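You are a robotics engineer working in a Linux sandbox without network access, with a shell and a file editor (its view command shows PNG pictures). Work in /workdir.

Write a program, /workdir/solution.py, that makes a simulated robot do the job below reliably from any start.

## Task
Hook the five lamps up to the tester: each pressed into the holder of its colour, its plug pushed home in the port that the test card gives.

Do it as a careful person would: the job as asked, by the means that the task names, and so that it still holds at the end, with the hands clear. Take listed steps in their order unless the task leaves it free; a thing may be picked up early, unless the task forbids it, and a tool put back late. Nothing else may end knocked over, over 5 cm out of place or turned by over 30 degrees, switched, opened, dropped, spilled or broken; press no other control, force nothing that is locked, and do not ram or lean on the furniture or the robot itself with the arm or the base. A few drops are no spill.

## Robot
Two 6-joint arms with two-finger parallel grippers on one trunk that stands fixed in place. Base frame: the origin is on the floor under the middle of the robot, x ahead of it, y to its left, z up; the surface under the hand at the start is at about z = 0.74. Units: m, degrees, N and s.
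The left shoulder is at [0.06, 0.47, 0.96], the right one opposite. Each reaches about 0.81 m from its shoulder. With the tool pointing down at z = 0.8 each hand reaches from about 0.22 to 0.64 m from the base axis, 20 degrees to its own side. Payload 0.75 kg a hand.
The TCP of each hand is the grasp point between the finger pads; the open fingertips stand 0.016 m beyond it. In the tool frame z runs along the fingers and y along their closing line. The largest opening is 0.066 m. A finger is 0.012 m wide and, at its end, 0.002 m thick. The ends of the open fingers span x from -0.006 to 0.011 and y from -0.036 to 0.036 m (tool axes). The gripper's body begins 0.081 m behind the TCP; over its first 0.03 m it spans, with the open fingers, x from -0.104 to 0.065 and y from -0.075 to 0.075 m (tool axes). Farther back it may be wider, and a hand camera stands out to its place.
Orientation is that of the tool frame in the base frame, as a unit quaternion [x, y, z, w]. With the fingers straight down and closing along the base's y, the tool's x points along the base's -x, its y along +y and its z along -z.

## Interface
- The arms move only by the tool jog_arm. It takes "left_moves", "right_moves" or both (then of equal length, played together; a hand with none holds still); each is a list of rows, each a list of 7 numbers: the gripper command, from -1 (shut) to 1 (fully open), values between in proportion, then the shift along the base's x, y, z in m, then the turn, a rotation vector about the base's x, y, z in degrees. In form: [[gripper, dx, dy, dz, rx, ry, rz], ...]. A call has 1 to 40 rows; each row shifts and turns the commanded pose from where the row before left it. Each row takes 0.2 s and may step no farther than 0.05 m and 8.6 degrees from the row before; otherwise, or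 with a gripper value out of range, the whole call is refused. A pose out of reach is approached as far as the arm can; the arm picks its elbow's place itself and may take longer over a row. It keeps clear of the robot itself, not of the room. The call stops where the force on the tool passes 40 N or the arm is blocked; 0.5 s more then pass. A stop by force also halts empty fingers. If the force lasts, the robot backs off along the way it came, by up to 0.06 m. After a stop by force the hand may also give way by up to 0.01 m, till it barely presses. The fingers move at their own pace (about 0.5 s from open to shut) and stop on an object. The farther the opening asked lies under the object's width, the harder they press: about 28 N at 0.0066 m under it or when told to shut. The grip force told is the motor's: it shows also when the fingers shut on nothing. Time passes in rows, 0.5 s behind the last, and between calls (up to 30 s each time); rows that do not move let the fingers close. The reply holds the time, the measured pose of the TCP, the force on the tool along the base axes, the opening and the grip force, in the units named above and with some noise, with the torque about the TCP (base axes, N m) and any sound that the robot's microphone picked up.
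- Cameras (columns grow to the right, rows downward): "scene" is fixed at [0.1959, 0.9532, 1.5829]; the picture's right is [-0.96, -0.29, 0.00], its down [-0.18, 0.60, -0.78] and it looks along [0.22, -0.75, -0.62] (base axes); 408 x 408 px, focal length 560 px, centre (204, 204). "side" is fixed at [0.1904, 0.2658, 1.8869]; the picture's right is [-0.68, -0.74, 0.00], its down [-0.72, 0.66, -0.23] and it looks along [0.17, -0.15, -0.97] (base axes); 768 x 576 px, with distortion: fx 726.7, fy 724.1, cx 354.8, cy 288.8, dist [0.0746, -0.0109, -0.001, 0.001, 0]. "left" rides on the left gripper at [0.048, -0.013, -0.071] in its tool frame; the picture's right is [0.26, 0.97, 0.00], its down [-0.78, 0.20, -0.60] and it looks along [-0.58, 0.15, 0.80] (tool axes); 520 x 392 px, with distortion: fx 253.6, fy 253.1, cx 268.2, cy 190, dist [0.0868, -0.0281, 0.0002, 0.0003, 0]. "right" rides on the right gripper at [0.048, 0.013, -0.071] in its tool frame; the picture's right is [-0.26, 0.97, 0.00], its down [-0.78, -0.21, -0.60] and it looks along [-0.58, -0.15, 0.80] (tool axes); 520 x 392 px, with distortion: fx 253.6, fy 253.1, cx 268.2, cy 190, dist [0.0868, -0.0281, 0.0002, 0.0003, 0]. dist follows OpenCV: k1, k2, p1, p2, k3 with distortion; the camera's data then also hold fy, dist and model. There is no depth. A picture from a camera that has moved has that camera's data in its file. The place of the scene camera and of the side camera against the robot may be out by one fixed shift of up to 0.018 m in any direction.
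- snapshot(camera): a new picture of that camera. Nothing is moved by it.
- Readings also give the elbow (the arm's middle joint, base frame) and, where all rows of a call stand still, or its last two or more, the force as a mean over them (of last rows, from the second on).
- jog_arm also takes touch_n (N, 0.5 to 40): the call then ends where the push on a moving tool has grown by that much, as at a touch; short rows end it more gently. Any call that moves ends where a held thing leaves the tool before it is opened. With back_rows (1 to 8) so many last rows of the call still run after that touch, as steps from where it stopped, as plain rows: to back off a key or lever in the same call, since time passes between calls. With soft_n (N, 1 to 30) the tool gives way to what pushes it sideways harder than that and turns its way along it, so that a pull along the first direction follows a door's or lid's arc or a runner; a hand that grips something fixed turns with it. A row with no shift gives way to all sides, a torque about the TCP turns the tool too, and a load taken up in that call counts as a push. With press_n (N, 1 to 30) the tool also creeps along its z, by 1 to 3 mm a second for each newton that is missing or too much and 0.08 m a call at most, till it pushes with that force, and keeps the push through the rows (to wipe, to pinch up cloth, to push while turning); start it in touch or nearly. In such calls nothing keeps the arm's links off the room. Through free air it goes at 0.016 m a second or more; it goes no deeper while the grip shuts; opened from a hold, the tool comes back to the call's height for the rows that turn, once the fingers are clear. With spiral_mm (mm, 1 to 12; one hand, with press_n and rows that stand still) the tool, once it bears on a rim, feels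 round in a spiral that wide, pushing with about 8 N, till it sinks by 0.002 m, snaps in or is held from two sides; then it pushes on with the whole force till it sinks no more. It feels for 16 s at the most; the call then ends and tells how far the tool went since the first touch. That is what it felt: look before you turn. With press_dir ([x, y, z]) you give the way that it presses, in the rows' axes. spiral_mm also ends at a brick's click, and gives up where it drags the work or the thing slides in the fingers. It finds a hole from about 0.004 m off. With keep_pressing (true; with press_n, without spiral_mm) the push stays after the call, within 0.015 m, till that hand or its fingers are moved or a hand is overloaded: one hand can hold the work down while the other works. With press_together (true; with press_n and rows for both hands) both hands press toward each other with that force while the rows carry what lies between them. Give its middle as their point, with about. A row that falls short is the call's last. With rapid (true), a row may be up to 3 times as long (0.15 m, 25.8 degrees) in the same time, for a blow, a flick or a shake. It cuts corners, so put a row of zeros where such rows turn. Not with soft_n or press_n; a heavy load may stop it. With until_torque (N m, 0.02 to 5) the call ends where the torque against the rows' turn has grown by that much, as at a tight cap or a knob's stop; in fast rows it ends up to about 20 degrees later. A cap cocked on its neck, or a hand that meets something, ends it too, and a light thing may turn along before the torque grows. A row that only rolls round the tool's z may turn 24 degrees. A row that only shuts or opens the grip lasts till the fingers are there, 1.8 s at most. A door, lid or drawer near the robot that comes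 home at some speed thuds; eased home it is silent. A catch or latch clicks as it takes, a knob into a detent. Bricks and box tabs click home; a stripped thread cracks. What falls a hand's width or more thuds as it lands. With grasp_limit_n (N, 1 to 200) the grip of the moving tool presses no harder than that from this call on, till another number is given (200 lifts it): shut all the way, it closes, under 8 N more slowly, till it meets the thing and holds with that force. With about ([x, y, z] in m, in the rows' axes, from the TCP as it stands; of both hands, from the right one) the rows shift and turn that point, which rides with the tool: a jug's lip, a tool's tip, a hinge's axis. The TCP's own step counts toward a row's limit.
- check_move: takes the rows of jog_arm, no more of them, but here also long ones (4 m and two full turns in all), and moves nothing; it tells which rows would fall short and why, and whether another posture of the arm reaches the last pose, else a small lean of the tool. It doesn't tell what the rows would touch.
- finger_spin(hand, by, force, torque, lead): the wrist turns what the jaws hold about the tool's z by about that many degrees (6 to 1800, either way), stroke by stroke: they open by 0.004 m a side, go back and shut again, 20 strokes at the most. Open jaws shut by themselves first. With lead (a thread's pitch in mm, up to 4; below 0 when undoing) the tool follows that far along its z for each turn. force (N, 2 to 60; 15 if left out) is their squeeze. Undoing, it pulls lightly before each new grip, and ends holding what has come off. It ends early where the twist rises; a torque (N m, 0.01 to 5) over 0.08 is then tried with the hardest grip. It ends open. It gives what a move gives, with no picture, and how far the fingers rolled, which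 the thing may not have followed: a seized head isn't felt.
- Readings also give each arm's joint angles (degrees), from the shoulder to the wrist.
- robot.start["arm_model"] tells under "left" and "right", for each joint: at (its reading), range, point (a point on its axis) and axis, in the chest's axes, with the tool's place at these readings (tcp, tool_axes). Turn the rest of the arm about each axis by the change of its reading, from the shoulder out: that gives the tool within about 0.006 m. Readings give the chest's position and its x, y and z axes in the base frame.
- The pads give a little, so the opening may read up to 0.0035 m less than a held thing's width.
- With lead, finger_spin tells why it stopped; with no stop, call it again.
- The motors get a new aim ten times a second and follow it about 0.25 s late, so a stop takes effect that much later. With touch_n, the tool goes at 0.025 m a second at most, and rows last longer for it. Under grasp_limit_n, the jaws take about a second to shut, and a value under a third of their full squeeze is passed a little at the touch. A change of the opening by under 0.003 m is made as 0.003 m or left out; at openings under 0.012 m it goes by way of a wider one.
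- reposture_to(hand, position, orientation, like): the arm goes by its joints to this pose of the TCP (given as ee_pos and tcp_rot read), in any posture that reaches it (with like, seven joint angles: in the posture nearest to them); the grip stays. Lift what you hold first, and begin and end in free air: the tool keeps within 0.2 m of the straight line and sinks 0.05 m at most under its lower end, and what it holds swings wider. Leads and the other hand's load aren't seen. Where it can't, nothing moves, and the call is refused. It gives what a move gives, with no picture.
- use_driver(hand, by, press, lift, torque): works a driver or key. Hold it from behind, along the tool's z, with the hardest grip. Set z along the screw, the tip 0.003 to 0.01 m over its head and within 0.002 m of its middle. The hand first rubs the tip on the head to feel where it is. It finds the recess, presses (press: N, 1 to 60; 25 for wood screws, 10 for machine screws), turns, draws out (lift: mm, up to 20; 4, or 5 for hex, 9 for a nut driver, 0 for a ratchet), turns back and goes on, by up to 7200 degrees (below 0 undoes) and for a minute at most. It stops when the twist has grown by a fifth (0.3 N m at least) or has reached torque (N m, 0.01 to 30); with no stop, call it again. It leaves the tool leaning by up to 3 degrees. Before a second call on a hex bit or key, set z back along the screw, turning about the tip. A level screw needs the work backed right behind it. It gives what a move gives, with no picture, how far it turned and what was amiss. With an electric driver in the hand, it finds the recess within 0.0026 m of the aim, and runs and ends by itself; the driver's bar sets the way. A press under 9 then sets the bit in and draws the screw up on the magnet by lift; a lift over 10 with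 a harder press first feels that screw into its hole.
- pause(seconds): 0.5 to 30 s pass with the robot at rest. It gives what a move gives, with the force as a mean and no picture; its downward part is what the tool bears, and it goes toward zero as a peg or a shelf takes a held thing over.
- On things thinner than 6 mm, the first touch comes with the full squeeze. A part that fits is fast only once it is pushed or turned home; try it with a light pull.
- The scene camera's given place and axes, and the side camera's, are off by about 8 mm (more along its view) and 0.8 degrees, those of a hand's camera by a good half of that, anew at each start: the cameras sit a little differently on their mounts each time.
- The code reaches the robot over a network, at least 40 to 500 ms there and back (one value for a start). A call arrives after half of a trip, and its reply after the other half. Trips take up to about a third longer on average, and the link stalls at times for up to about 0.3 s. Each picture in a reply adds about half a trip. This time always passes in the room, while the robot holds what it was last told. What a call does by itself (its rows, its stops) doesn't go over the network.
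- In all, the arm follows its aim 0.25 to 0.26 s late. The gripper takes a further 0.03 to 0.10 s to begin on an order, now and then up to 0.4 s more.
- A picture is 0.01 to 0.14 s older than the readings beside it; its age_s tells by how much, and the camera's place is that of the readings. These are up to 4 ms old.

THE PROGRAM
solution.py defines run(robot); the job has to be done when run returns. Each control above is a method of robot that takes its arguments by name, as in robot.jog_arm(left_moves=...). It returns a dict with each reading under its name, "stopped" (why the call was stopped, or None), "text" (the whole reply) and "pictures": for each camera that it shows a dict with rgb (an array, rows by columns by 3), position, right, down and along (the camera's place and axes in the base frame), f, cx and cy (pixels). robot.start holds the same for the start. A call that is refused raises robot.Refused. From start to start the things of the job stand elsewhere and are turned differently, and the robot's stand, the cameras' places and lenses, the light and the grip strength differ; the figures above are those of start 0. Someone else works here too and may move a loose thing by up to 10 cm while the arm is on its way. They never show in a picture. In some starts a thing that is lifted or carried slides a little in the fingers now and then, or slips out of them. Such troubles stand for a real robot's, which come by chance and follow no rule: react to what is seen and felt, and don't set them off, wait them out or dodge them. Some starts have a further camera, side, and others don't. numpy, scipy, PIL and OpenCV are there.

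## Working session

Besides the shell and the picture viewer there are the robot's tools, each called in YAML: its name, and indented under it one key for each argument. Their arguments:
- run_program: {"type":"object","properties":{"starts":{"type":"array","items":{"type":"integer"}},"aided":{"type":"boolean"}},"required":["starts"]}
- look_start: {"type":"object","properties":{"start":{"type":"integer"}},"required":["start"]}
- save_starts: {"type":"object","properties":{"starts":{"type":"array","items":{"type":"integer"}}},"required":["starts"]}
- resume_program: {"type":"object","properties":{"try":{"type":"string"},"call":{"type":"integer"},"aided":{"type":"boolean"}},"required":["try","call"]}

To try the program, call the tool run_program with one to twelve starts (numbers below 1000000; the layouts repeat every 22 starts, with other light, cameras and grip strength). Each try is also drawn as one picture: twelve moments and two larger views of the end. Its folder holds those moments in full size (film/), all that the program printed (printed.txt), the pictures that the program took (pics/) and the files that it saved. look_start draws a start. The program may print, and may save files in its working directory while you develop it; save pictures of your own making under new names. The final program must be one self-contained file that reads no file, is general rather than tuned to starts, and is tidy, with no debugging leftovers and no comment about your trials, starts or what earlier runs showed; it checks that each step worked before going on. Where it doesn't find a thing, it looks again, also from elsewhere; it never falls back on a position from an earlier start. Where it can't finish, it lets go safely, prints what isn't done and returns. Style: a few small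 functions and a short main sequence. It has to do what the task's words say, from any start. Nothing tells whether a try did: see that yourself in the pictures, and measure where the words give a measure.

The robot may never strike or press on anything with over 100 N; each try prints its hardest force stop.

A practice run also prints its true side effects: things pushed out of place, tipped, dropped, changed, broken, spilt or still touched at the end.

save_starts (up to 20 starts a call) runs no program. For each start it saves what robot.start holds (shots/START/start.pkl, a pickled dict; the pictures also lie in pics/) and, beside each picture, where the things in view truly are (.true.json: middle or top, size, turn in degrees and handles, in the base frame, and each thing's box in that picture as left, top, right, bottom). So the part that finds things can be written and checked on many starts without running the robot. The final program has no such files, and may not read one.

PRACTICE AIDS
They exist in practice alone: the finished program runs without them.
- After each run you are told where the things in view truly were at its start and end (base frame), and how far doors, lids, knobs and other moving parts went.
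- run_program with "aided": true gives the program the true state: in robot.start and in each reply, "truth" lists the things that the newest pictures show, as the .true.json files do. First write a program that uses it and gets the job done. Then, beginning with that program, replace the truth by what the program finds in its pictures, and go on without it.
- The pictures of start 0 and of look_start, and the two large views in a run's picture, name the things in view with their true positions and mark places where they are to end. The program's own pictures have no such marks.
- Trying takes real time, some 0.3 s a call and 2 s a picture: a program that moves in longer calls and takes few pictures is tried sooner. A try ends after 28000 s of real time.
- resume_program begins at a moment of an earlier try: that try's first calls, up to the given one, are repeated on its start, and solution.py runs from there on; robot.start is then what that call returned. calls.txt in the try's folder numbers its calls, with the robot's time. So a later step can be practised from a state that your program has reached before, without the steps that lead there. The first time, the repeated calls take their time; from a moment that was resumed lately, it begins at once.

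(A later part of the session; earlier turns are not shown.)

```bash
cd /workdir; sed -n 1,320p w/p4_job.py
```

```text
# ---------------------------------------------------------------- planning

BODY = pose([0, 0, 0.6]), [0.192, 0.6, 0.243]
AREA = list(grid([0.25, 0.37, 0.49, 0.61], np.arange(-0.45, 0.46, 0.15)).reshape(-1, 2))


def hand_points(opening):
    """Points along the gripper's outermost edges, in the tool's frame."""
    y = opening / 2
    edges = [([-0.004, y + 0.001, 0.017], [-0.028, y + 0.008, -0.06]), ([0.01, y + 0.002, 0.017], [0.02, y + 0.026, -0.03]),
             ([0.02, y + 0.026, -0.03], [0.02, 0.078, -0.075]), ([0.02, 0.078, -0.075], [-0.035, 0.078, -0.075]),
             ([-0.035, 0.078, -0.075], [-0.11, 0.02, -0.075]), ([0.03, 0.015, -0.055], [0.07, 0.025, -0.07]), ([0.07, 0.025, -0.07], [0.045, 0.03, -0.2]),
             ([-0.02, 0.078, -0.12], [-0.03, 0.045, -0.23])]
    half = np.vstack([np.linspace(a, b, 6) for a, b in edges])
    return np.vstack([half, half * [1, -1, 1]])


def clearance(tools, opening, boxes):
    """The least distance from the hand to the boxes (pose of the middle, half sizes) for each tool pose."""
    points = hand_points(opening) @ tools[:, :3, :3].swapaxes(1, 2) + tools[:, None, :3, 3]
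    beyond = np.array([abs(place(inv(M), points)) - half for M, half in boxes])
    return (norm(np.maximum(beyond, 0), axis=3) + np.minimum(beyond.max(3), 0)).min((0, 2))


def crowding(room, scale):
    return np.exp(np.minimum(-room / scale, 5))


def upright(M):
    return M[2, 0] < -0.7


def in_socket(goal):
    return goal[2, 3] > -0.04


def tip(thing, arm, socket):
    """Where the tip of a held thing's pin is, in a socket's frame."""
    return place(inv(socket) @ arm.pose @ arm.held, thing.PIN * X)


class Move:
    """One hand's way of taking a thing to a goal in the tester's frame: the angle of its grip, and its roll at either end."""

    def __init__(self, cost, arm, goal, angle, pick_roll, put_roll):
        self.cost, self.arm, self.goal, self.angle = cost, arm, goal, angle
        self.pick_roll, self.put_roll = turn('X', pick_roll), turn('X', put_roll)

    def grip(self, thing):
        return self.pick_roll @ thing.grip(self.angle, not upright(thing.pose))


class Job:
    ROLLS = np.arange(-180, 180, 10)

    def __init__(self, robot):
        self.arms = left, right = Arm(robot, 'left'), Arm(robot, 'right')
        left.other, right.other = right, left
        self.lamps, self.plugs = ({colour: kind(colour) for colour in PAINT} for kind in (Lamp, Plug))
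        self.things = [*self.lamps.values(), *self.plugs.values()]
        self.tester = self.colours = self.racks = None

    def obstacles(self, but=None):
        """The robot's body, the tester, the lamps and the plugs in its ports, as boxes."""
        boxes = [BODY]
        if self.tester is not None:
            boxes.append((self.tester @ pose(-0.0275 * Z), [0.055, 0.13, 0.0275]))
        standing = [thing for thing in self.things if thing.pose is not None and (isinstance(thing, Lamp) or thing.seat is not None)]
        return boxes + [thing.box(thing.pose) for thing in standing if thing is not but]

    def effort(self, arm, tools, opening, thing=None, margin=0.012):
        """The cost of each tool pose, from the arm's posture and from what is near the hand."""
        busy = [] if arm.other.held is None else arm.other.boxes()
        return arm.strain(tools) + crowding(clearance(tools, opening, self.obstacles(thing) + busy), margin)

    def grip_costs(self, arm, thing, M, lying):
        """The cost of holding the thing at pose M, for each of its grips and each roll about its axis."""
        rolls = np.array([M @ turn('X', roll) for roll in self.ROLLS])
        tools = (rolls @ np.array([thing.grip(angle, lying) for angle in thing.ANGLES])[:, None]).reshape(-1, 4, 4)
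        table = (pose([0.4, 0, min(TABLE, M[2, 3] - 0.006) - 0.11]), [1, 1, 0.1])
        room = clearance(tools, thing.WIDTH + 0.018, self.obstacles(thing) + [table])
        room = np.minimum(room, clearance(tools @ back(0.06), 0.03, [BODY]))
        askew = tools[:, 2, 1] / (0.25 if M[2, 3] < TABLE + 0.018 else 0.7)
        cost = arm.strain(tools) + 0.5 * arm.strain(tools @ back(0.09)) + 0.6 * crowding(room, 0.004) + askew ** 2
        return (cost + 100 * (tools[:, 2, 2] > -0.45)).reshape(len(thing.ANGLES), -1)

    def best_move(self, thing, start, goal, arms=None):
        """The easiest way for one hand to take the thing from a pose to a goal. A lamp's lead should end up towards the robot,
        and a plug's push should not have too long a lever on the shoulder."""
        liking = np.minimum(list(thing.ANGLES.values()), 50 if in_socket(goal) else 0.3)[:, None, None]
        first, last = self.ROLLS[:, None], self.ROLLS
        twist = upright(start) * ((first / 60) ** 4 + ((last - first) / 70) ** 2) + upright(goal) * (last / 110) ** 2
        corners = isinstance(thing, Plug) * 0.3 * (((first + 45) % 90 - 45) / 10) ** 2
        moves, end = [], self.tester @ goal
        for arm in arms or self.arms:
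            pick, put = (self.grip_costs(arm, thing, M, not upright(start)) for M in (start, end))
            lever = in_socket(goal) * abs(np.cross(end[:3, 3] - arm.shoulder, end[:3, 0])[2])
            failed = np.array([sum(0.5 + 0.5 * (abs(move.angle - angle) < 8) for move in thing.failures if move.arm is arm) for angle in thing.ANGLES])
            cost = pick[:, :, None] + put[:, None] + liking + failed[:, None, None] + twist + corners + crowding(0.62 - lever, 0.05)
            a, i, j = np.unravel_index(cost.argmin(), cost.shape)
            moves.append(Move(cost.min(), arm, goal, list(thing.ANGLES)[a], self.ROLLS[i], self.ROLLS[j]))
        return min(moves, key=lambda move: move.cost)

    def by_way_of(self, thing, stop):
        """The first of two moves that take a thing home with a stop on the way, at the cost of both."""
        move = self.best_move(thing, thing.pose, stop)
        move.cost += 1 + self.best_move(thing, self.tester @ stop, thing.home).cost
        return move

    def free_holders(self, thing):
        taken = [lamp.seat for lamp in self.lamps.values() if lamp.seat is not None]
        return [holder(k) for k in range(5) if isinstance(thing, Lamp) and all(apart(holder(k), seat) > 0.01 for seat in taken)]

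    def stops(self, thing):
        """Where a thing can be put down for another grip: in a free holder, or on the table in front of the tester."""
        spots = [pose([x, y, thing.WIDTH / 2 - 0.055]) for x in (-0.14, -0.2) for y in (0, -0.08, 0.08, -0.16, 0.16)]
        spots.sort(key=lambda spot: self.unfit(thing, self.tester @ spot) + abs(spot[1, 3]))
        return self.free_holders(thing) + [spot @ turn('Z', yaw) for spot in spots[:4] for yaw in (-50, 0, 50) if not upright(thing.pose)]

    def plan(self, thing):
        moves = [self.best_move(thing, thing.pose, thing.home)]
        if moves[0].cost > 2 and not thing.at_home():
            moves += [self.by_way_of(thing, stop) for stop in self.stops(thing)]
        return min(moves, key=lambda move: move.cost)

    def covers(self, colour, M):
        """How likely the lead of this colour, once it is hooked up, comes down on a loose thing at pose M."""
        if M is None:
            return 0.5
        x, y, _ = place(inv(self.tester), M[:3, 3])
        ends = sorted(things[colour].home[1, 3] for things in (self.lamps, self.plugs))
        return ramp(x, -0.28, -0.19) * ramp(abs(y - np.clip(y, *ends)), 0.1, 0.04)

    def unfit(self, thing, M):
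        """The cost of a loose thing lying at pose M: among the hooked-up leads, beyond its lead's reach, near the robot,
        by the racks, or farther to the side than those, where the table may end."""
        buried = max((self.covers(colour, M) for colour, plug in self.plugs.items() if plug.seat is not None), default=0)
        far = isinstance(thing, Plug) * crowding(LEAD - apart(self.tester @ self.lamps[thing.colour].home, M), 0.015)
        x, y, _ = M[:3, 3]
        room = [x - 0.245, norm(self.racks - [x, y], axis=1).min() - 0.06, y - self.racks[:, 1].min(), self.racks[:, 1].max() - y]
        return 3 * buried + far + crowding(np.array(room), 0.02).sum()

    def order(self):
        """The order of the colours that leaves a free holder for each hand-over and buries no loose plug under a lead."""
        homes, costs = {colour: k for k, colour in enumerate(self.colours)}, {}
        for (colour, lamp), k in itertools.product(self.lamps.items(), range(5)):
            costs[colour, k] = 0 if lamp.pose is None else (self.best_move(lamp, lamp.pose, lamp.home) if k == homes[colour] else self.by_way_of(lamp, holder(k))).cost

        def cost(order):
            moves = sum(min(costs[colour, homes[later]] for later in order[i:]) for i, colour in enumerate(order))
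            return moves + 1.5 * sum(self.covers(earlier, self.plugs[later].pose) for earlier, later in itertools.combinations(order, 2))
        return min(itertools.permutations(self.colours), key=cost)

    # ------------------------------------------------------------ looking

    def use(self, arm):
        """Sends idle hands other than this one out of the way."""
        for other in self.arms:
            if other is not arm and other.held is None and apart(other.pose, other.rest) > 0.05:
                other.travel(other.rest, 0.03)
        return arm

    def perch(self, spot, offset, arms):
        """The easiest way for a hand to stand at an offset (in its own axes) from a spot: the cost, the hand and its pose."""
        leans = grid(np.arange(-75, 76, 15), np.arange(0, 51, 10)).reshape(-1, 2)
        tools = np.array([pose(spot) @ leaning(*lean) @ pose(offset) for lean in leans])
        liking = norm((leans - [0, 12]) / [60, 35], axis=1) ** 2
        arm, costs = min(((arm, self.effort(arm, tools, 0.066) + liking) for arm in arms), key=lambda item: item[1].min())
        return costs.min(), arm, tools[costs.argmin()]

    def hover(self, spot, offset, arms):
        _, arm, tool = self.perch(spot, offset, arms)
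        if arm.held is None:
            arm.grip = 1.0
        self.use(arm).travel(tool, 0.03)
        return arm

    def overlook(self, spot, arms=None, distance=0.18):
        return self.hover(spot, [0.04, 0, -distance], arms or self.arms).look()

    def see_tester(self, view, doubt):
        """Measures the tester anew, and with it what sits in it; tells whether it shows."""
        model, sigma = tester_model(self.colours, [ball for thing in self.things for ball in thing.balls()]), [doubt] * 3 + [doubt / 3] * 3
        M, share = fit(view, model, self.tester, sigma, 0.4)
        guess = spot_tester(view, self.colours)[0] if share < 0.65 else None
        if guess is not None:
            M, _ = max((M, share), fit(view, model, guess, [7, 7, 7, 2, 2, 2], 0.4), key=lambda item: item[1])
        if M is not None:
            self.tester = M
            for thing in self.things:
                thing.pose = thing.pose if thing.seat is None else M @ thing.seat
        return M is not None

    def find_tester(self, arms=None):
        middle = np.array([0.5, -0.03, TESTER_TOP]) if self.tester is None else self.tester[:3, 3]
        for shift in ([0, 0], [-0.09, 0], [0.06, -0.1], [0.06, 0.1], [-0.07, -0.12], [-0.07, 0.12], [0.1, 0], [-0.16, 0]):
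            view = self.overlook(middle + [*shift, 0] + 0.03 * X, arms, 0.22)
            guess, colours = spot_tester(view, self.colours)
            if guess is not None:
                self.tester, self.colours = guess, colours
                if self.see_tester(view, 7):
                    return view
        raise Setback('the tester was not found')

    def read_card(self):
        """The port (from 0) for each colour. The fingers hide part of the card, so its two columns are read from different places."""
        colours = digits = None
        for ahead, side in itertools.product((0.12, 0.07, 0.17), (-0.13, 0.13, -0.2, 0.2, -0.06, 0.06)):
            if (digits if side < 0 else colours) is None:
                view = self.overlook(self.tester[:3, 3] + [ahead, side, 0], distance=0.22)
                faces = [card_face(view, self.tester, yaw) for yaw in (0, -10, 10, -20, 20)]
                sure, reading = max((read_digits(*face) for face in faces), key=lambda item: item[0])
                digits = digits or (reading if sure > 0.45 else None)
                colours = colours or next(filter(None, (read_dots(*face) for face in faces)), None)
        if not (colours and digits):
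            raise Setback('the test card could not be read')
        return dict(zip(colours, digits))

    def see_seated(self, view, thing):
        """Tells whether the thing shows in its socket, and notes whether it is all the way home there."""
        seat = self.tester @ thing.seat
        M, _ = thing.measure(view, seat, [4, 1.5, 1.5, 4, 4, 4])
        if M is not None:
            thing.pose, thing.done = M, thing.snapped and abs((inv(seat) @ M)[0, 3]) < 0.004
        return M is not None

    def may_lie(self, thing, view, spots, level, reach):
        """Which of some spots at one level the thing can be at."""
        x, y, _ = place(inv(self.tester), spots).T
        ok = (norm(spots - view.eye, axis=1) < 0.4) & (((abs(x) < 0.065) & (abs(y) < 0.14)) == (level > TESTER_TOP))
        lamp = self.lamps[thing.colour]
        if thing is not lamp and lamp.pose is not None:
            ok &= (x < 0.08) & (norm(spots - lamp.pose[:3, 3], axis=1) < LEAD + 0.05)
        for other in (lamp, thing):
            if other.seat is not None or other is not thing and other.pose is not None:
                ok &= norm(np.cross(unit(spots - view.eye), place(other.pose, other.MIDDLE) - view.eye), axis=1) > 1.2 * other.WIDTH
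        return ok if thing.pose is None else ok & (norm(spots - thing.pose[:3, 3], axis=1) < reach)

    def sight(self, view, thing, sure, reach=1.0):
        """Looks for a thing in a picture: in its socket, if it has one, or else within reach of where it was."""
        if thing.seat is not None and self.see_seated(view, thing):
            return True
        last, found = thing.pose, []
        for _, guess in thing.candidates(view, lambda spots, level: self.may_lie(thing, view, spots, level, reach))[:4]:
            if upright(guess) and last is not None and upright(last):
                guess = pose(guess[:3, 3], last[:3, :3])
            M, merit = thing.measure(view, guess, [5, 5, 5, 1, 3, 3] if upright(guess) else [4, 4, 5, 4, 4, 8])
            unlikely = isinstance(thing, Lamp) and not (upright(guess) or thing.handled) or thing.seat is not None
            found.append((merit - 0.2 * unlikely - (0.25 * apart(guess, last) / reach if last is not None else 0), M))
        merit, M = max(found, key=lambda item: item[0], default=(0, None))
        if merit > sure:
            thing.pose, thing.seat, thing.snapped = M, None, False
        return merit > sure

    def see_held(self, view, thing, arm):
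        """Measures how the thing sits in the fingers, where it may have slid or tipped."""
        pivot, fits = pose(thing.STATION * X), []
        for angle in (0, -14, 14, -28, 28):
            M, share = fit(view, thing.model, arm.pose @ arm.held @ pivot @ turn('Y', angle) @ inv(pivot), [3, 0.4, 2, 1, 5, 1], 0.42)
            fits.append((M, 0 if M is None else share - abs(angle) / 400))
            if share > 0.7:
                break
        M, _ = max(fits, key=lambda item: item[1])
        if M is None:
            raise Setback(f'the {thing.name} does not show in the fingers')
        arm.held = inv(arm.pose) @ M
        middle, half = thing.box(M)
        view.hide(place(middle, half * list(itertools.product((-1, 1), repeat=3))))

    def survey(self):
        """Looks over the table until each lamp has shown, and where the plugs lie."""
        x, y, _ = self.tester[:3, 3]
        first = [[x + 0.02, y - 0.27], *([max(x - 0.2, 0.27), y + side] for side in (-0.16, 0, 0.18)), [x + 0.02, y + 0.3]]
        for i, spot in enumerate(first + sorted(AREA, key=lambda spot: norm([spot[0] - x, abs(spot[1] - y) / 2 - 0.14]))):
            if i >= len(first) and all(lamp.pose is not None for lamp in self.lamps.values()):
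                break
            view = self.overlook([*spot, TABLE + 0.02], distance=0.22)
            for thing in self.things:
                if thing.pose is None:
                    self.sight(view, thing, 0.95)
        self.racks = np.array([lamp.pose[:2, 3] for lamp in self.lamps.values() if lamp.pose is not None] + [[x, y - 0.15], [x, y + 0.15]])

    def find(self, thing):
        """Looks for a thing where it should be, then farther and farther away and with less and less demand; tells whether it showed."""
        lamp = self.lamps[thing.colour]
        expected = self.tester[:2, 3] - [0.2, 0] if thing.pose is None else thing.pose[:2, 3]
        if thing is not lamp and lamp.pose is not None:
            way = expected - lamp.pose[:2, 3]
            expected = lamp.pose[:2, 3] + unit(way) * min(norm(way), LEAD - 0.06)
        for sure, count in ((0.92, 3), (0.8, 9), (0.65, 18)):
            for spot in [expected] + sorted(AREA, key=lambda spot: norm(spot - expected))[:count]:
                view = self.overlook([*spot, TABLE + 0.02])
                self.see_tester(view, 9)
                if self.sight(view, thing, sure):
                    return True
        return False

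    # ------------------------------------------------------------ handling

    def approach(self, thing, opening):
        """Brings a hand to where it can take the thing, and plans anew on what it sees from there."""
        move = self.plan(thing)
        for attempt in range(5):
            if move.cost > 12:
                raise Setback(f'no hand can get at the {thing.name}')
            arm = self.use(move.arm)
            arm.grip = opening / 0.033 - 1
            arm.travel(thing.pose @ move.grip(thing) @ back(0.09))
            view = arm.look()
            self.see_tester(view, 7)
            if not self.sight(view, thing, 0.55, 0.15):
                raise Setback(f'the {thing.name} is not where it was')
            for lamp in self.lamps.values():
                if lamp is not thing and lamp.seat is None and lamp.pose is not None and apart(lamp.pose, thing.pose) < 0.15:
                    self.sight(view, lamp, 0.85, 0.15)
            move = self.best_move(thing, thing.pose, move.goal, [arm])
            if move.cost > 2 + 2 * attempt:
                move = self.plan(thing)
```

```bash
cd /workdir; sed -n 321,610p w/p4_job.py
```

```text
            step = gap(arm.pose, thing.pose @ move.grip(thing) @ back(0.09))
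            if move.arm is arm and norm(step[:3]) < 0.045 + 0.02 * attempt and norm(step[3:]) < 0.5 + 0.25 * attempt:
                return move
        raise Setback(f'the {thing.name} could not be made out')

    def pick(self, thing, move):
        arm, grip = move.arm, move.grip(thing)
        run_up = arm.run_up((thing.pose @ grip)[:3, 2], 0.014)
        arm.land(thing.pose @ grip @ back(0.033), run_up, 0.006)
        M, _ = thing.locate(arm.look(), thing.pose, [4, 4, 4, 1, 2, 2] if upright(thing.pose) else [4, 4, 4, 2, 2, 5])
        if M is None:
            raise Setback(f'the {thing.name} does not show from near by')
        thing.pose, thing.handled = M, True
        if arm.land(M @ grip, run_up, 0.0018) > 0.009:
            raise Setback(f'the fingers did not get round the {thing.name}')
        arm.set_opening(0)
        if abs(arm.opening + 0.001 - thing.WIDTH) > 0.003:
            raise Setback(f'the {thing.name} was not gripped')
        grip = inv(move.pick_roll) @ grip
        grip[[0, 2], 3] = (inv(M @ move.pick_roll) @ arm.pose)[[0, 2], 3]
        arm.held = inv(grip)

    def lift(self, thing, arm):
        """Draws the thing out of its socket or off the table."""
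        arm.jog(split(-0.045 * thing.pose[:3, 0] if upright(thing.pose) or thing.seat is not None else 0.045 * Z, 0.008))
        thing.seat = None

    def lay_out(self, lamp, arm):
        """If a held lamp's plug would end up in a bad place, lifts the lamp till the plug hangs free, and lays that
        down in a better one. The lamp's way to its holder then draws the lead straight, with the plug pointing away."""
        plug, home, high = self.plugs[lamp.colour], (self.tester @ lamp.home)[:3, 3], TABLE + LEAD + 0.04

        def trailing(way, length=TRAIL):
            return pointing(np.r_[home[:2] + length * unit(way[:2]), TABLE + 0.006], np.r_[unit(way[:2]), 0])

        def cost(M):
            return self.unfit(plug, M) + min(self.best_move(plug, M, plug.home).cost, 3.5)
        if plug.seat is not None:
            return
        ways = [(self.tester @ turn('Z', yaw))[:3, 0] for yaw in range(105, 256, 10)]
        costs = [cost(trailing(way)) + self.perch([*trailing(way, DROP)[:2, 3], high], -0.04 * X, [arm])[0] / 3 for way in ways]
        if plug.pose is not None:
            plug.pose = plug.pose if norm(plug.pose[:2, 3] - home[:2]) < TRAIL else trailing(plug.pose[:3, 3] - home)
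        if plug.pose is None or cost(plug.pose) > min(costs) + 0.6:
            way = ways[np.argmin(costs)]
            spot = trailing(way, DROP)[:2, 3]
            halfway = (arm.pose[:2, 3] + (spot if plug.pose is None else plug.pose[:2, 3])) / 2
            for point in ([*halfway, high], [*spot, high], [*spot, high - 0.06], [*trailing(way, DROP - 0.15)[:2, 3], high - 0.11]):
                self.hover(point, -0.04 * X, [arm])
            plug.pose = trailing(way)

    def aim(self, thing, move, distance):
        """The tool's pose that has the pin this far before its socket."""
        return self.tester @ move.goal @ move.put_roll @ pose(-(thing.PIN + distance) * X) @ inv(move.arm.held)

    def see_both(self, thing, arm, doubt):
        """Measures the held thing and the tester in one picture; tells whether the tester shows."""
        view = arm.look()
        self.see_held(view, thing, arm)
        return self.see_tester(view, doubt)

    def carry(self, thing, move):
        """Carries the thing to a place from which the hand can see all of the tester."""
        arm = move.arm
        for _ in range(3):
            arm.travel(pose(place(self.tester, [-0.015, move.goal[1, 3], 0]), self.aim(thing, move, 0)[:3, :3]) @ back(0.12))
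            before = self.tester
            if not self.see_both(thing, arm, 8):
                self.find_tester([arm])
            elif apart(before, self.tester) < 0.035:
                return
        raise Setback('the tester could not be made out')

    def reconsider(self, thing, move):
        """Suits the roll at the socket to the way the thing sits in the fingers; a lamp that can't get there goes to another holder."""
        options = list(itertools.product([move.goal] + self.free_holders(thing), range(-60, 61, 10)))
        tools = np.array([self.tester @ goal @ move.put_roll @ turn('X', roll) @ pose(-0.025 * X) @ inv(move.arm.held) for goal, roll in options])
        costs = self.effort(move.arm, tools, thing.WIDTH, thing, 0.004) + [(roll / 30) ** 2 + 3 * (goal is not move.goal) for goal, roll in options]
        if costs.min() > 8:
            raise Setback(f'the {thing.name} sits askew in the fingers')
        goal, roll = options[costs.argmin()]
        move.goal, move.put_roll = goal, move.put_roll @ turn('X', roll)

    def line_up(self, thing, move, beside):
        """Brings the pin just before its socket, or as far beside that as asked; tells whether the arm gets there. The readings'
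        error changes on the way down, so the pin and the socket are measured again until the hand has all but got there."""
        arm = move.arm
        self.carry(thing, move)
        self.reconsider(thing, move)
        arm.go(pose(0.03 * Z) @ self.aim(thing, move, 0.012), 0.015)
        run_up = arm.run_up((self.tester @ move.goal)[:3, 0], 0.006)
        for doubt in (6, 4, 2.5, 2.5, 2.5):
            if not self.see_both(thing, arm, doubt):
                raise Setback('the tester does not show from near by')
            lookout = self.aim(thing, move, 0.006)
            step = gap(arm.pose, lookout)
            if norm(step[:3]) < 0.005 and norm(step[3:]) < np.radians(3):
                break
            if arm.strain(lookout[None])[0] > 5:
                return False
            arm.land(lookout, run_up, 0.003)
        socket = self.tester @ move.goal
        for _ in range(4):
            miss = np.r_[-0.002, beside] - tip(thing, arm, socket)
            if norm(miss * [0.5, 1, 1]) > 0.001:
                arm.step(socket[:3, :3] @ miss * (1 if norm(miss) > 0.0015 else 0.7), run_up)
        return True

    def poke(self, thing, move):
        """Moves the pin on gently and tells whether it has entered the socket."""
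        arm, socket = move.arm, self.tester @ move.goal
        arm.jog(split(0.008 * socket[:3, 0], 0.003))
        arm.bear(4.5 * socket[:3, 0])
        x, y, z = tip(thing, arm, socket)
        return x - 0.5 * np.hypot(y, z) > thing.ENTERED

    def hold_down(self, arm, y):
        """Sets a hand's shut fingertips on the tester's top, as near to the line y as it can, and bears down."""
        busy = [(inv(self.tester) @ M, half) for M, half in arm.other.boxes()]
        if not self.see_tester(self.overlook(place(self.tester, [0, y / 2 + arm.shoulder[1] / 8, 0]), [arm]), 9):
            raise Setback('the other hand does not see the tester')
        spots = grid([-0.035, 0.035], np.arange(-0.108, 0.11, 0.012), [0]).reshape(-1, 3)
        outward = heading(place(self.tester, y * Y) - arm.shoulder)
        leans = [leaning(outward + yaw, tilt) @ turn('Z', roll) @ back(0.017) for yaw, tilt, roll in grid([-20, 0, 20], [15, 25, 35, 45, 55], [-80, -40, 0, 40, 80]).reshape(-1, 3)]
        tools = np.array([pose(spot + 0.012 * Z) @ leans for spot in place(self.tester, spots)]).reshape(-1, 4, 4)
        costs = arm.strain(tools) + crowding(clearance(tools, 0, self.obstacles()), 0.005) + crowding(clearance(inv(self.tester) @ tools, 0, busy) - 0.02, 0.008)
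        choice = np.argmin(costs + np.repeat(abs(spots[:, 1] - y) * (8 + 200 * abs(y)) + 0.2 * (spots[:, 0] < 0), len(leans)))
        if costs[choice] > 5:
            raise Setback('the other hand cannot reach the tester')
        arm.grip = -1.0
        arm.travel(pose(0.03 * Z) @ tools[choice])
        if arm.land(tools[choice], arm.run_up(-Z, 0.006), 0.004) < 0.012:
            arm.bear(-7 * Z, -0.012 * Z)
            for _ in range(3):
                if norm(arm.force) < 27:
                    arm.bear(arm.push - min((32 - norm(arm.force)) / 1.5, 6) * Z)

    @contextlib.contextmanager
    def steadied(self, arm, y):
        """The tester would slide under a plug's push, so this hand holds it down meanwhile."""
        tester = self.tester
        with contextlib.suppress(Setback):
            self.hold_down(arm, y)
        self.tester = tester
        yield
        with contextlib.suppress(Setback):
            arm.bear(0 * Z, 0.03 * Z)
            arm.travel(arm.rest, 0.03)

    def press_home(self, thing, arm):
        """Pushes harder step by step, with a wiggle against the friction, till the thing snaps in or the hand has gone too far for that."""
        socket, start, aimed = self.tester @ thing.home, arm.pose, 0
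        along, across, _ = socket[:3, :3].T
        wiggle = np.outer([1, 1, -1, -1, -1, -1, 1, 1], min(0.00125, 5 / arm.stiffness(across)) * across)
        with contextlib.nullcontext() if arm.snapped or upright(thing.home) else self.steadied(arm.other, thing.home[1, 3]), contextlib.suppress(Setback):
            for step in range(11):
                if arm.snapped or tip(thing, arm, socket)[0] > 1.3 * thing.PIN:
                    break
                gone = np.clip(gap(start, arm.pose)[:3] @ along, aimed, thing.PIN / 2.5)
                more = np.clip((36 - norm(arm.force)) / 3, 0, 2.3) * (norm(arm.push) < 25)
                arm.bear(arm.push + more * unit(along - 0.25 * Z), (gone - aimed) * along, wiggle if step > 1 else ())
                aimed = gone
            arm.bear(0 * X)
        thing.snapped = thing.done = arm.snapped

    def let_go(self, arm):
        arm.held = None
        if arm.push.any():
            arm.bear(0 * X)
        if arm.grip == -1:
            arm.set_opening(arm.opening + 0.016)
        arm.jog(split(gap(arm.pose, arm.pose @ back(0.06)), 0.015))

    def set_down(self, thing, arm, goal, turns=(0,)):
        """Sets the thing down near a goal in front of the tester, where the table is bare and it can be taken again."""
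        view = self.overlook(place(self.tester, goal[:3, 3]), [arm], 0.15)
        self.see_tester(view, 9)
        options = grid(np.arange(-0.04, 0.041, 0.02), np.arange(-0.08, 0.081, 0.02), turns).reshape(-1, 3)
        places = np.array([self.tester @ pose(goal[:3, 3] + [x, y, 0]) @ turn('Z', yaw) @ pose(R=goal[:3, :3]) for x, y, yaw in options])
        around = grid(*2 * [np.linspace(-0.027, 0.027, 19)], [0]).reshape(-1, 3)
        costs = 6 * view.at(view.marks(), (places @ pose(thing.MIDDLE))[:, None, :3, 3] + around).mean(1) + norm(options[:, :2], axis=1) / 0.15
        costs += self.effort(arm, places @ inv(arm.held), arm.opening, thing, 0.005)
        M = places[min(np.argsort(costs)[:10], key=lambda i: costs[i] + self.best_move(thing, places[i], thing.home).cost / 2)]
        arm.travel(pose(0.03 * Z) @ M @ inv(arm.held))
        arm.land(pose(0.005 * Z) @ M @ inv(arm.held), arm.run_up(-Z, 0.006), 0.003)
        thing.pose = pointing(M[:3, 3], M[:3, 0])

    def insert(self, thing, move):
        """Puts the pin into a socket, and presses it home if that is the thing's own."""
        arm = move.arm
        for beside in 0.001 * (thing.BEST_AIM + np.array([[0, 0], [0, 0], [-1.2, -0.5], [1.2, -0.5], [0, 1.2]])):
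            arm.snapped = False
            if self.line_up(thing, move, beside) and self.poke(thing, move):
                thing.seat = move.goal @ move.put_roll @ (inv(move.pick_roll) if upright(move.goal) else np.eye(4))
                if thing.at_home():
                    self.press_home(thing, arm)
                if thing.done or not thing.at_home() or self.see_both(thing, arm, 4) and tip(thing, arm, self.tester @ thing.home)[0] > thing.PIN / 2:
                    thing.pose = self.tester @ thing.seat
                    return
            thing.seat = None
            arm.bear(0 * X, -0.03 * (self.tester @ move.goal)[:3, 0])
        raise Setback(f'the {thing.name} did not go into its socket')

    def advance(self, thing, move):
        """Takes the gripped thing to the move's goal and lets it go there."""
        if thing.at_home():
            move.arm.snapped = False
            self.press_home(thing, move.arm)
        else:
            self.lift(thing, move.arm)
            if isinstance(thing, Lamp) and move.goal is thing.home:
                self.lay_out(thing, move.arm)
            if in_socket(move.goal):
                self.insert(thing, move)
            else:
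                self.set_down(thing, move.arm, move.goal @ move.put_roll)
        self.let_go(move.arm)

    def recover(self, thing):
        """After a setback, sets down what is still held loose and takes the hands away."""
        for arm in self.arms:
            if arm.held is not None and thing.seat is None:
                M = arm.pose @ arm.held
                thing.pose = pose([*M[:2, 3], TABLE])
                with contextlib.suppress(Setback):
                    if arm.opening > 0.006:
                        arm.bear(0 * X, -0.025 * M[:3, 0])
                        self.set_down(thing, arm, pose([-0.14, arm.shoulder[1] / 12, -0.043], (inv(self.tester) @ M)[:3, :3]), (-40, -20, 0, 20, 40))
            with contextlib.suppress(Setback):
                if arm.held is not None or arm.pose[2, 3] < CLEAR - 0.07:
                    self.let_go(arm)

    def mount(self, thing):
        """Takes a thing home, in as many moves and attempts as that needs."""
        lost = isinstance(thing, Plug) or thing.pose is None or thing.handled
        for _ in range(8):
            move = None
            try:
                if thing.done or lost and not self.find(thing) or thing.done:
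                    return
                move = self.approach(thing, thing.WIDTH + (0.016, 0.01, 0.022)[len(thing.failures) % 3])
                self.pick(thing, move)
                self.advance(thing, move)
                lost = False
            except Setback as setback:
                print(f'{setback}; trying again')
                self.recover(thing)
                lost = True
            if move and (lost or thing.at_home()):
                thing.failures = thing.failures[-3:] + [move]

    def check(self):
        """Takes back the mark 'done' from each thing that doesn't show at home, from any of several places."""
        doubted = [thing for thing in self.things if thing.done]
        for spot in ([-0.07, 0.06, 0], [-0.07, -0.06, 0], [-0.11, 0, 0], [-0.02, 0.12, 0], [-0.02, -0.12, 0]):
            if doubted:
                view = self.overlook(place(self.tester, spot), distance=0.15)
                if not self.see_tester(view, 9):
                    view = self.find_tester()
                doubted = [thing for thing in doubted if not (self.see_seated(view, thing) and thing.done)]
        for thing in doubted:
            thing.done = False


def run(robot):
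    job = Job(robot)
    try:
        job.find_tester()
        ports = job.read_card()
        for k, colour in enumerate(job.colours):
            job.lamps[colour].home, job.plugs[colour].home = holder(k), port(ports[colour])
        job.survey()
        order = job.order()
        for _ in range(2):
            for colour in order:
                job.mount(job.lamps[colour])
                if job.lamps[colour].done:
                    job.mount(job.plugs[colour])
            job.check()
            if all(thing.done for thing in job.things):
                break
    except Setback as setback:
        print(setback)
    with contextlib.suppress(Setback):
        job.use(None)
    missing = [thing.name for thing in job.things if not thing.done]
    print('Not done: ' + ', '.join(missing) if missing else 'All five lamps are hooked up.')
```

```bash
cd /workdir; cat w/dev.py; cat w/off.py; cat w/ls.py; cat w/lg.py; ls runs/036_start0 | head -30; ls runs/036_start0/looks | wc -l
```

```text
"""dev harness: logs steps, saves looks with overlays and resumable states"""
import sys, os, pickle, time, traceback, builtins
sys.path.insert(0,'/workdir/w')
import core
from core import *
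np.set_printoptions(precision=3,suppress=True,linewidth=200)
class Abort(BaseException): pass
MAXSET,MAXCALLS=5,680
class S: sets=0; calls=0; t=0.0; depth=0; n=0; truth={}; view=None; LOG=None; last=None
def say(*a):
    if S.LOG is None: S.LOG=open('log.txt','w')
    print(f'{S.calls:4d} {S.t:5.0f} '+' '*S.depth+' '.join(map(str,a)),file=S.LOG,flush=True)
def mm(g): return '['+' '.join(f'{v:.1f}' for v in np.r_[g[:3]*1000,np.degrees(g[3:])])+']'
def ps(M): return 'None' if M is None else f'({M[0,3]*1000:.0f},{M[1,3]*1000:.0f},{M[2,3]*1000:.0f} h{heading(M[:3,0]):.0f} e{np.degrees(np.arcsin(np.clip(M[2,0],-1,1))):.0f})'
def draw(view,model,M,im,z=1,bad=False):
    E,uv,n,seen=outline(view,model,M); off,st=nearest_edges(view,uv,n,E[:,9:],2)
    for p,s,o,t in zip(uv,seen,off,st):
        if s: cv2.circle(im,tuple(np.clip((p+.5)*z-.5,-99,9999).round().astype(int).tolist()),1,(255,0,255) if bad else (0,255,0) if abs(o)<1.2 and t>5 else (0,0,255),-1)
class Spy:
    def __init__(s,r): s.r=r; s.start=r.start; s.Refused=r.Refused
    def __getattr__(s,k):
        f=getattr(s.r,k)
        def g(**kw):
            if S.sets>MAXSET or S.calls>MAXCALLS: raise Abort
            r=f(**kw); S.calls+=1; S.t=r.get('time',S.t); S.last=r
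            if k=='snapshot': S.truth={t['name']:t for t in r.get('truth',[])}; S.pic=r['pictures'][kw['camera']]
            extra=[l for l in r['text'].split('\n') if not l.startswith(('left_','right_','chest','time','left j','right j','stops so far'))] if k!='snapshot' else []
            if extra: say('   >',' | '.join(extra)[:260])
            return r
        return g
def wrap(cls,name,pre=None,post=None):
    f=getattr(cls,name)
    def g(self,*a,**k):
        if pre: say(name,pre(self,*a,**k))
        S.depth+=1
        try: r=f(self,*a,**k)
        except Setback as e:
            if not hasattr(e,'told'): say('!! SETBACK',e); e.told=1; S.sets+=1
            raise
        finally: S.depth-=1
        if post:
            t=post(self,r,*a,**k)
            if t: say(name,'->',t)
        return r
    setattr(cls,name,g)
def flush():
    if S.view is not None: cv2.imwrite(f'looks/{S.n:03d}.jpg',S.view.im,[1,92])
def install():
    os.makedirs('looks',exist_ok=True); core.print=lambda *a:say('PRINT',*a)
    look=Arm.look
    def look2(self):
        flush(); S.n+=1; S.view=None; v=look(self); S.view=v
        v.im=cv2.resize((255*(np.clip(S.pic['rgb']/255.*v.rgb.mean()/S.pic['rgb'].mean(),0,1))**.8).astype(np.uint8)[...,::-1],None,fx=2,fy=2,interpolation=cv2.INTER_CUBIC)
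        pickle.dump(dict(pic=S.pic,camera=v.camera,tool=self.pose,opening=self.opening,truth=S.truth,side=self.side),open(f'looks/{S.n:03d}.pkl','wb'))
        say(f'#{S.n} look',self.side,(self.pose[:3,3]*1000).round(),np.degrees(self.joints).round()); return v
    Arm.look=look2
    fit0=core.fit
    def fit2(view,model,guess,sigma,least=0.5):
        M,share=fit0(view,model,guess,sigma,least)
        nm=getattr(getattr(model,'__self__',None),'name',model.__qualname__.split('_')[0])
        say('  fit',nm,f'{share:.2f}',ps(guess) if M is None else ps(M)+' d'+mm(gap(np.eye(4),inv(guess)@M)),'FAIL' if M is None else '')
        if hasattr(view,'im'): draw(view,model,guess if M is None else M,view.im,2,M is None)
        S.fits=getattr(S,'fits',[]); S.fits.append((S.n,nm,guess,sigma,M,share))
        return M,share
    core.fit=fit2
    mv=lambda m:f'{m.arm.side} cost {m.cost:.2f} angle {m.angle} rolls {np.degrees(np.arctan2(m.pick_roll[2,1],m.pick_roll[1,1])):.0f},{np.degrees(np.arctan2(m.put_roll[2,1],m.put_roll[1,1])):.0f} goal {ps(m.goal)}'
    def state(job,thing):
        if thing.done: return '(done) '+thing.name
        robots=[a.robot for a in job.arms]
        for a in job.arms: a.robot=None
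        pickle.dump(job,open(f'state_{S.calls}.pkl','wb'))
        for a,r in zip(job.arms,robots): a.robot=r
        S.name=thing.name; return '=========== '+thing.name
    def tr(thing):
        t=S.truth.get(thing.colour+(' plate lamp' if isinstance(thing,Lamp) else ' lamp plug')); T=S.truth.get('lamp tester')
        if not t: return ''
        s=f" true {t['centre']} tilt {t.get('tilt')}"
        if T: s+=f" rel {(place(inv(pose(T['centre'])@turn('Z',(T['yaw']+180)%180-90)),t['centre'])*1000).round()}"
        return s
    wrap(Job,'mount',state)
    wrap(Job,'find_tester',lambda j,*a:'',lambda j,r,*a:ps(j.tester)+str(j.colours))
    wrap(Job,'read_card',lambda j:'',lambda j,r:str({k:int(v) for k,v in r.items()}))
    wrap(Job,'survey',lambda j:'',lambda j,r:' '.join(t.name[0]+t.name[-4]+ps(t.pose) for t in j.things))
    wrap(Job,'order',None,lambda j,r,*a:str(r))
    wrap(Job,'find',lambda j,t:t.name,lambda j,r,t:(ps(t.pose) if r else 'NOT FOUND')+tr(t))
    wrap(Job,'plan',None,lambda j,r,*a:mv(r))
    wrap(Job,'approach',None,lambda j,r,*a:mv(r))
    def pk(j,r,t,m): S.held=m.arm.held; return f'opening {m.arm.opening} off {mm(gap(t.grip(m.angle,not upright(t.pose)),inv(m.arm.held)))}'
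    wrap(Job,'pick',None,pk)
    wrap(Job,'see_held',None,lambda j,r,v,t,a:mm(gap(np.eye(4),inv(S.held)@a.held)))
    wrap(Job,'see_seated',None,lambda j,r,v,t:f'{t.name} {r and mm(gap(np.eye(4),inv(j.tester@t.seat)@t.pose))} {tr(t)}')
    wrap(Job,'check',lambda j:'',lambda j,r:str([t.name for t in j.things if not t.done]))
    wrap(Job,'recover',lambda j,*a:''); wrap(Job,'set_down',lambda j,*a:'',lambda j,r,t,*a:ps(t.pose))
    wrap(Arm,'land',None,lambda a,r,M,ru,w: f'off {mm(gap(a.pose,M))}')
    k0,h0,b0=Job.poke,Job.press_home,Arm.bear
    f=lambda t:'({:.1f} {:.1f} {:.1f})'.format(*t)
    def poke(job,t,m):
        a=m.arm; K=job.tester@m.goal; t0=tip(t,a,K)*1000; q=np.degrees(a.joints).round(); slip=gap(np.eye(4),inv(S.held)@a.held)
        r=k0(job,t,m); t1=tip(t,a,K)*1000
        S.pokes=getattr(S,'pokes',[]); S.pokes.append((S.calls,S.n,t.name,a.side,t0,t1,r,q))
        say('poke','in' if r else 'MISS',f(t0),f(t1),f'q{q[1]:.0f},{q[2]:.0f} slip {slip[0]*1000:.0f},{np.degrees(slip[4]):.0f}'); return r
    def press(job,t,a):
        K=job.tester@t.home; tr=[tip(t,a,K)*1000]; top=[0]; F=[]
        def bear(b,*x):
            try: b0(b,*x)
            finally:
                if b is a: tr.append(tip(t,a,K)*1000); F.append(norm(a.force)); top[0]=max(top[0],norm(x[0]))
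                else: say('brace',x[0][2],'F',b.force,'at',(place(inv(job.tester),b.pose[:3,3])*1000).round(),np.degrees(b.joints).round())
        Arm.bear=bear
        try: h0(job,t,a)
        finally: Arm.bear=b0
        say('push','SNAP' if a.snapped else 'FAIL',f'{top[0]:.1f}N',' '.join(f'{t[0]:.1f}' for t in tr[:-1]),f(tr[-2]) if len(tr)>1 else '','F',np.round(F[:-1]).astype(int))
    Job.poke,Job.press_home=poke,press
    l0=Job.lay_out
    def lay(j,t,a):
        c=S.calls; l0(j,t,a)
        say('laid' if S.calls>c else 'left',ps(j.plugs[t.colour].pose))
    Job.lay_out=lay
    r0=Job.reconsider
    def rec(j,t,m):
        g,r=m.goal,m.put_roll; r0(j,t,m)
        if g is not m.goal or abs(r-m.put_roll).max()>.01: say('reconsider',mv(m))
    Job.reconsider=rec
    wrap(Job,'hold_down',lambda j,a,y:f'{a.side} y {y*1000:.0f}')
def main(robot,body=None):
    install(); t=time.process_time()
    try: (body or core.run)(Spy(robot))
    except Abort: say('ABORT')
    except Exception: say(traceback.format_exc()); print(traceback.format_exc()[-600:])
    flush(); pickle.dump(getattr(S,'fits',[]),open('fits.pkl','wb')); pickle.dump(getattr(S,'pokes',[]),open('pokes.pkl','wb')); say('cpu',round(time.process_time()-t))
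def resume(robot,path):
    job=pickle.load(open('/workdir/runs/'+path,'rb')); r=robot.pause(seconds=0.5)
    for a,b in zip(job.arms,job.arms[::-1]): a.robot=robot; a.note(r); a.other=b
    for t in job.things: t.failures=getattr(t,'failures',[])
    return job
"""offline helpers"""
import sys,glob,pickle,re,time; sys.path.insert(0,'/workdir/w')
import core,dev
from core import *
from dev import mm,ps,draw
from mont import mont
def view(run,n):
    d=pickle.load(open(f'/workdir/runs/{run}/looks/{n:03d}.pkl','rb')); v=View(d['pic'],d['camera'])
    for side,hull in itertools.product((-1,1),FINGER_HULLS): v.hide(place(d['tool'],(hull+[0,d['opening']/2,0])*[1,side,1]))
    v.expose(); v.d=d; v.run,v.n=run,n
    return v
def canvas(v,z=2): return cv2.resize((255*(np.clip(v.d['pic']['rgb']/255.*v.rgb.mean()/v.d['pic']['rgb'].mean(),0,1))**.8).astype(np.uint8)[...,::-1],None,fx=z,fy=z,interpolation=cv2.INTER_CUBIC)
def crop(v,model,M,centre=None,r=55,z=3):
    im=canvas(v,z); 
    if M is not None and model: draw(v,model,M,im,z)
    c=(v.project(M[:3,3] if centre is None else centre)*z).astype(int); im=cv2.copyMakeBorder(im,*[r*z]*4,0); c=np.clip(c,0,[520*z,392*z])
    return im[c[1]:c[1]+2*r*z,c[0]:c[0]+2*r*z]
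def fits(run): return pickle.load(open(f'/workdir/runs/{run}/fits.pkl','rb'))
def thing(name): c,k=name.split(); return (Lamp if k=='lamp' else Plug)(c)
def truth(v,name):
    c,k=name.split(); return v.d['truth'].get(c+(' plate lamp' if k=='lamp' else ' lamp plug'))
def true_tester(v):
    T=v.d['truth'].get('lamp tester'); return T and pose([*T['centre'][:2],TESTER_TOP])@turn('Z',(T['yaw']+180)%180-90)
def runs(p): return sorted(d.split('/')[-1] for d in glob.glob('/workdir/runs/'+p))
"""ls.py RUN [from to]: one line per mount"""
import sys,glob,re
for d in sorted(glob.glob('/workdir/runs/'+sys.argv[1])):
  a,b=(int(sys.argv[2]),int(sys.argv[3])) if len(sys.argv)>3 else (0,99999); print('\n##',d[-11:],end=''); n=''; last=None
  for l in open(d+'/log.txt'):
    try: c=int(l[:4])
    except ValueError: print(l.rstrip()); continue
    t=re.sub(' +',' ',l[10:].strip()); o=None
    if t.startswith('#'): n=t.split()[0]
    if not a<=c<=b: continue
    w=t.split()
    if t.startswith('mount ='): o=f'\n{c}{n} {w[2]} {w[3]}:'
    elif t.startswith('approach'): g=re.search(r'goal \((-?\d+),(-?\d+)',t); o=f"{w[2][0].upper()}{float(w[4]):.1f}/{w[6]}"+('>tab' if int(g[1])<-100 else f'>{3-round(int(g[2])/48)}')
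    elif t.startswith('push'): o=w[1]+w[2][:-3]
    elif t.startswith('laid'): o='LAID'
    elif t.startswith('poke MISS'): o=n+'miss'
    elif 'stopped in' in t: o=n+'STOP'
    elif 'heard' in t and 'heard: snap' not in t: o=n+t[t.index('heard')+7:][:8].upper()
    elif 'NOT FOUND' in t: o='NOTFOUND'
    elif 'SETBACK' in t: o=n+'!'+' '.join(w[-3:])+';'
    elif 'out of reach' in t: o='body' if 'body' in t else 'reach'; o=None if last==o else o
    elif t.startswith(('check ->','cpu','Traceback','ABORT','PRINT Not','PRINT All')): o='\n'+str(c)+' '+t
    if o: print(o,end=' '); last=o
"""lg.py RUN [from to [level]]  level 0 key events, 1 + looks & good fits, 2 all"""
import sys,glob,re
for d in sorted(glob.glob('/workdir/runs/'+sys.argv[1])):
  a,b=(int(sys.argv[2]),int(sys.argv[3])) if len(sys.argv)>3 else (0,99999); lv=int(sys.argv[4]) if len(sys.argv)>4 else 0
  n=''
  for l in open(d+'/log.txt'):
    try: c=int(l[:4])
    except ValueError: print(l.rstrip()); continue
    t=re.sub(' +',' ',l[10:].strip())
    if t.startswith('#'): n=t.split()[0]
    if not a<=c<=b or 'joints allow' in t and '|' not in t: continue
    t=re.sub(r"\w+ joints allow[^|]*\|?",'',t)
    t=re.sub(r"stops so far[^|]*\|?",'',t); t=t.replace('(the readings are from after the stop)','').replace('the commanded pose is now the measured one','reset')
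    if t.strip()=='>': continue
    if lv<2 and (t.startswith('fit') and 'FAIL' in t and 'tester' not in t): continue
    if lv<2 and t.startswith('shift'): continue
    if lv<1 and (t.startswith(('fit','#','land','plan','see_held','see_seated','pick','find_tester','read_card','survey','recover','mount (done','> heard: snap','order')) or t=='pick' or re.match(r'(find \w+ \w+|press \d+ N)$',t)): continue
    print(c,n if lv<1 else '',t[:170])
calls.txt
film.png
fits.pkl
log.txt
looks
pokes.pkl
printed.txt
solution.py
state_135.pkl
state_226.pkl
state_256.pkl
state_30.pkl
state_341.pkl
state_393.pkl
state_484.pkl
state_513.pkl
state_54.pkl
state_585.pkl
state_671.pkl
state_90.pkl
366
```

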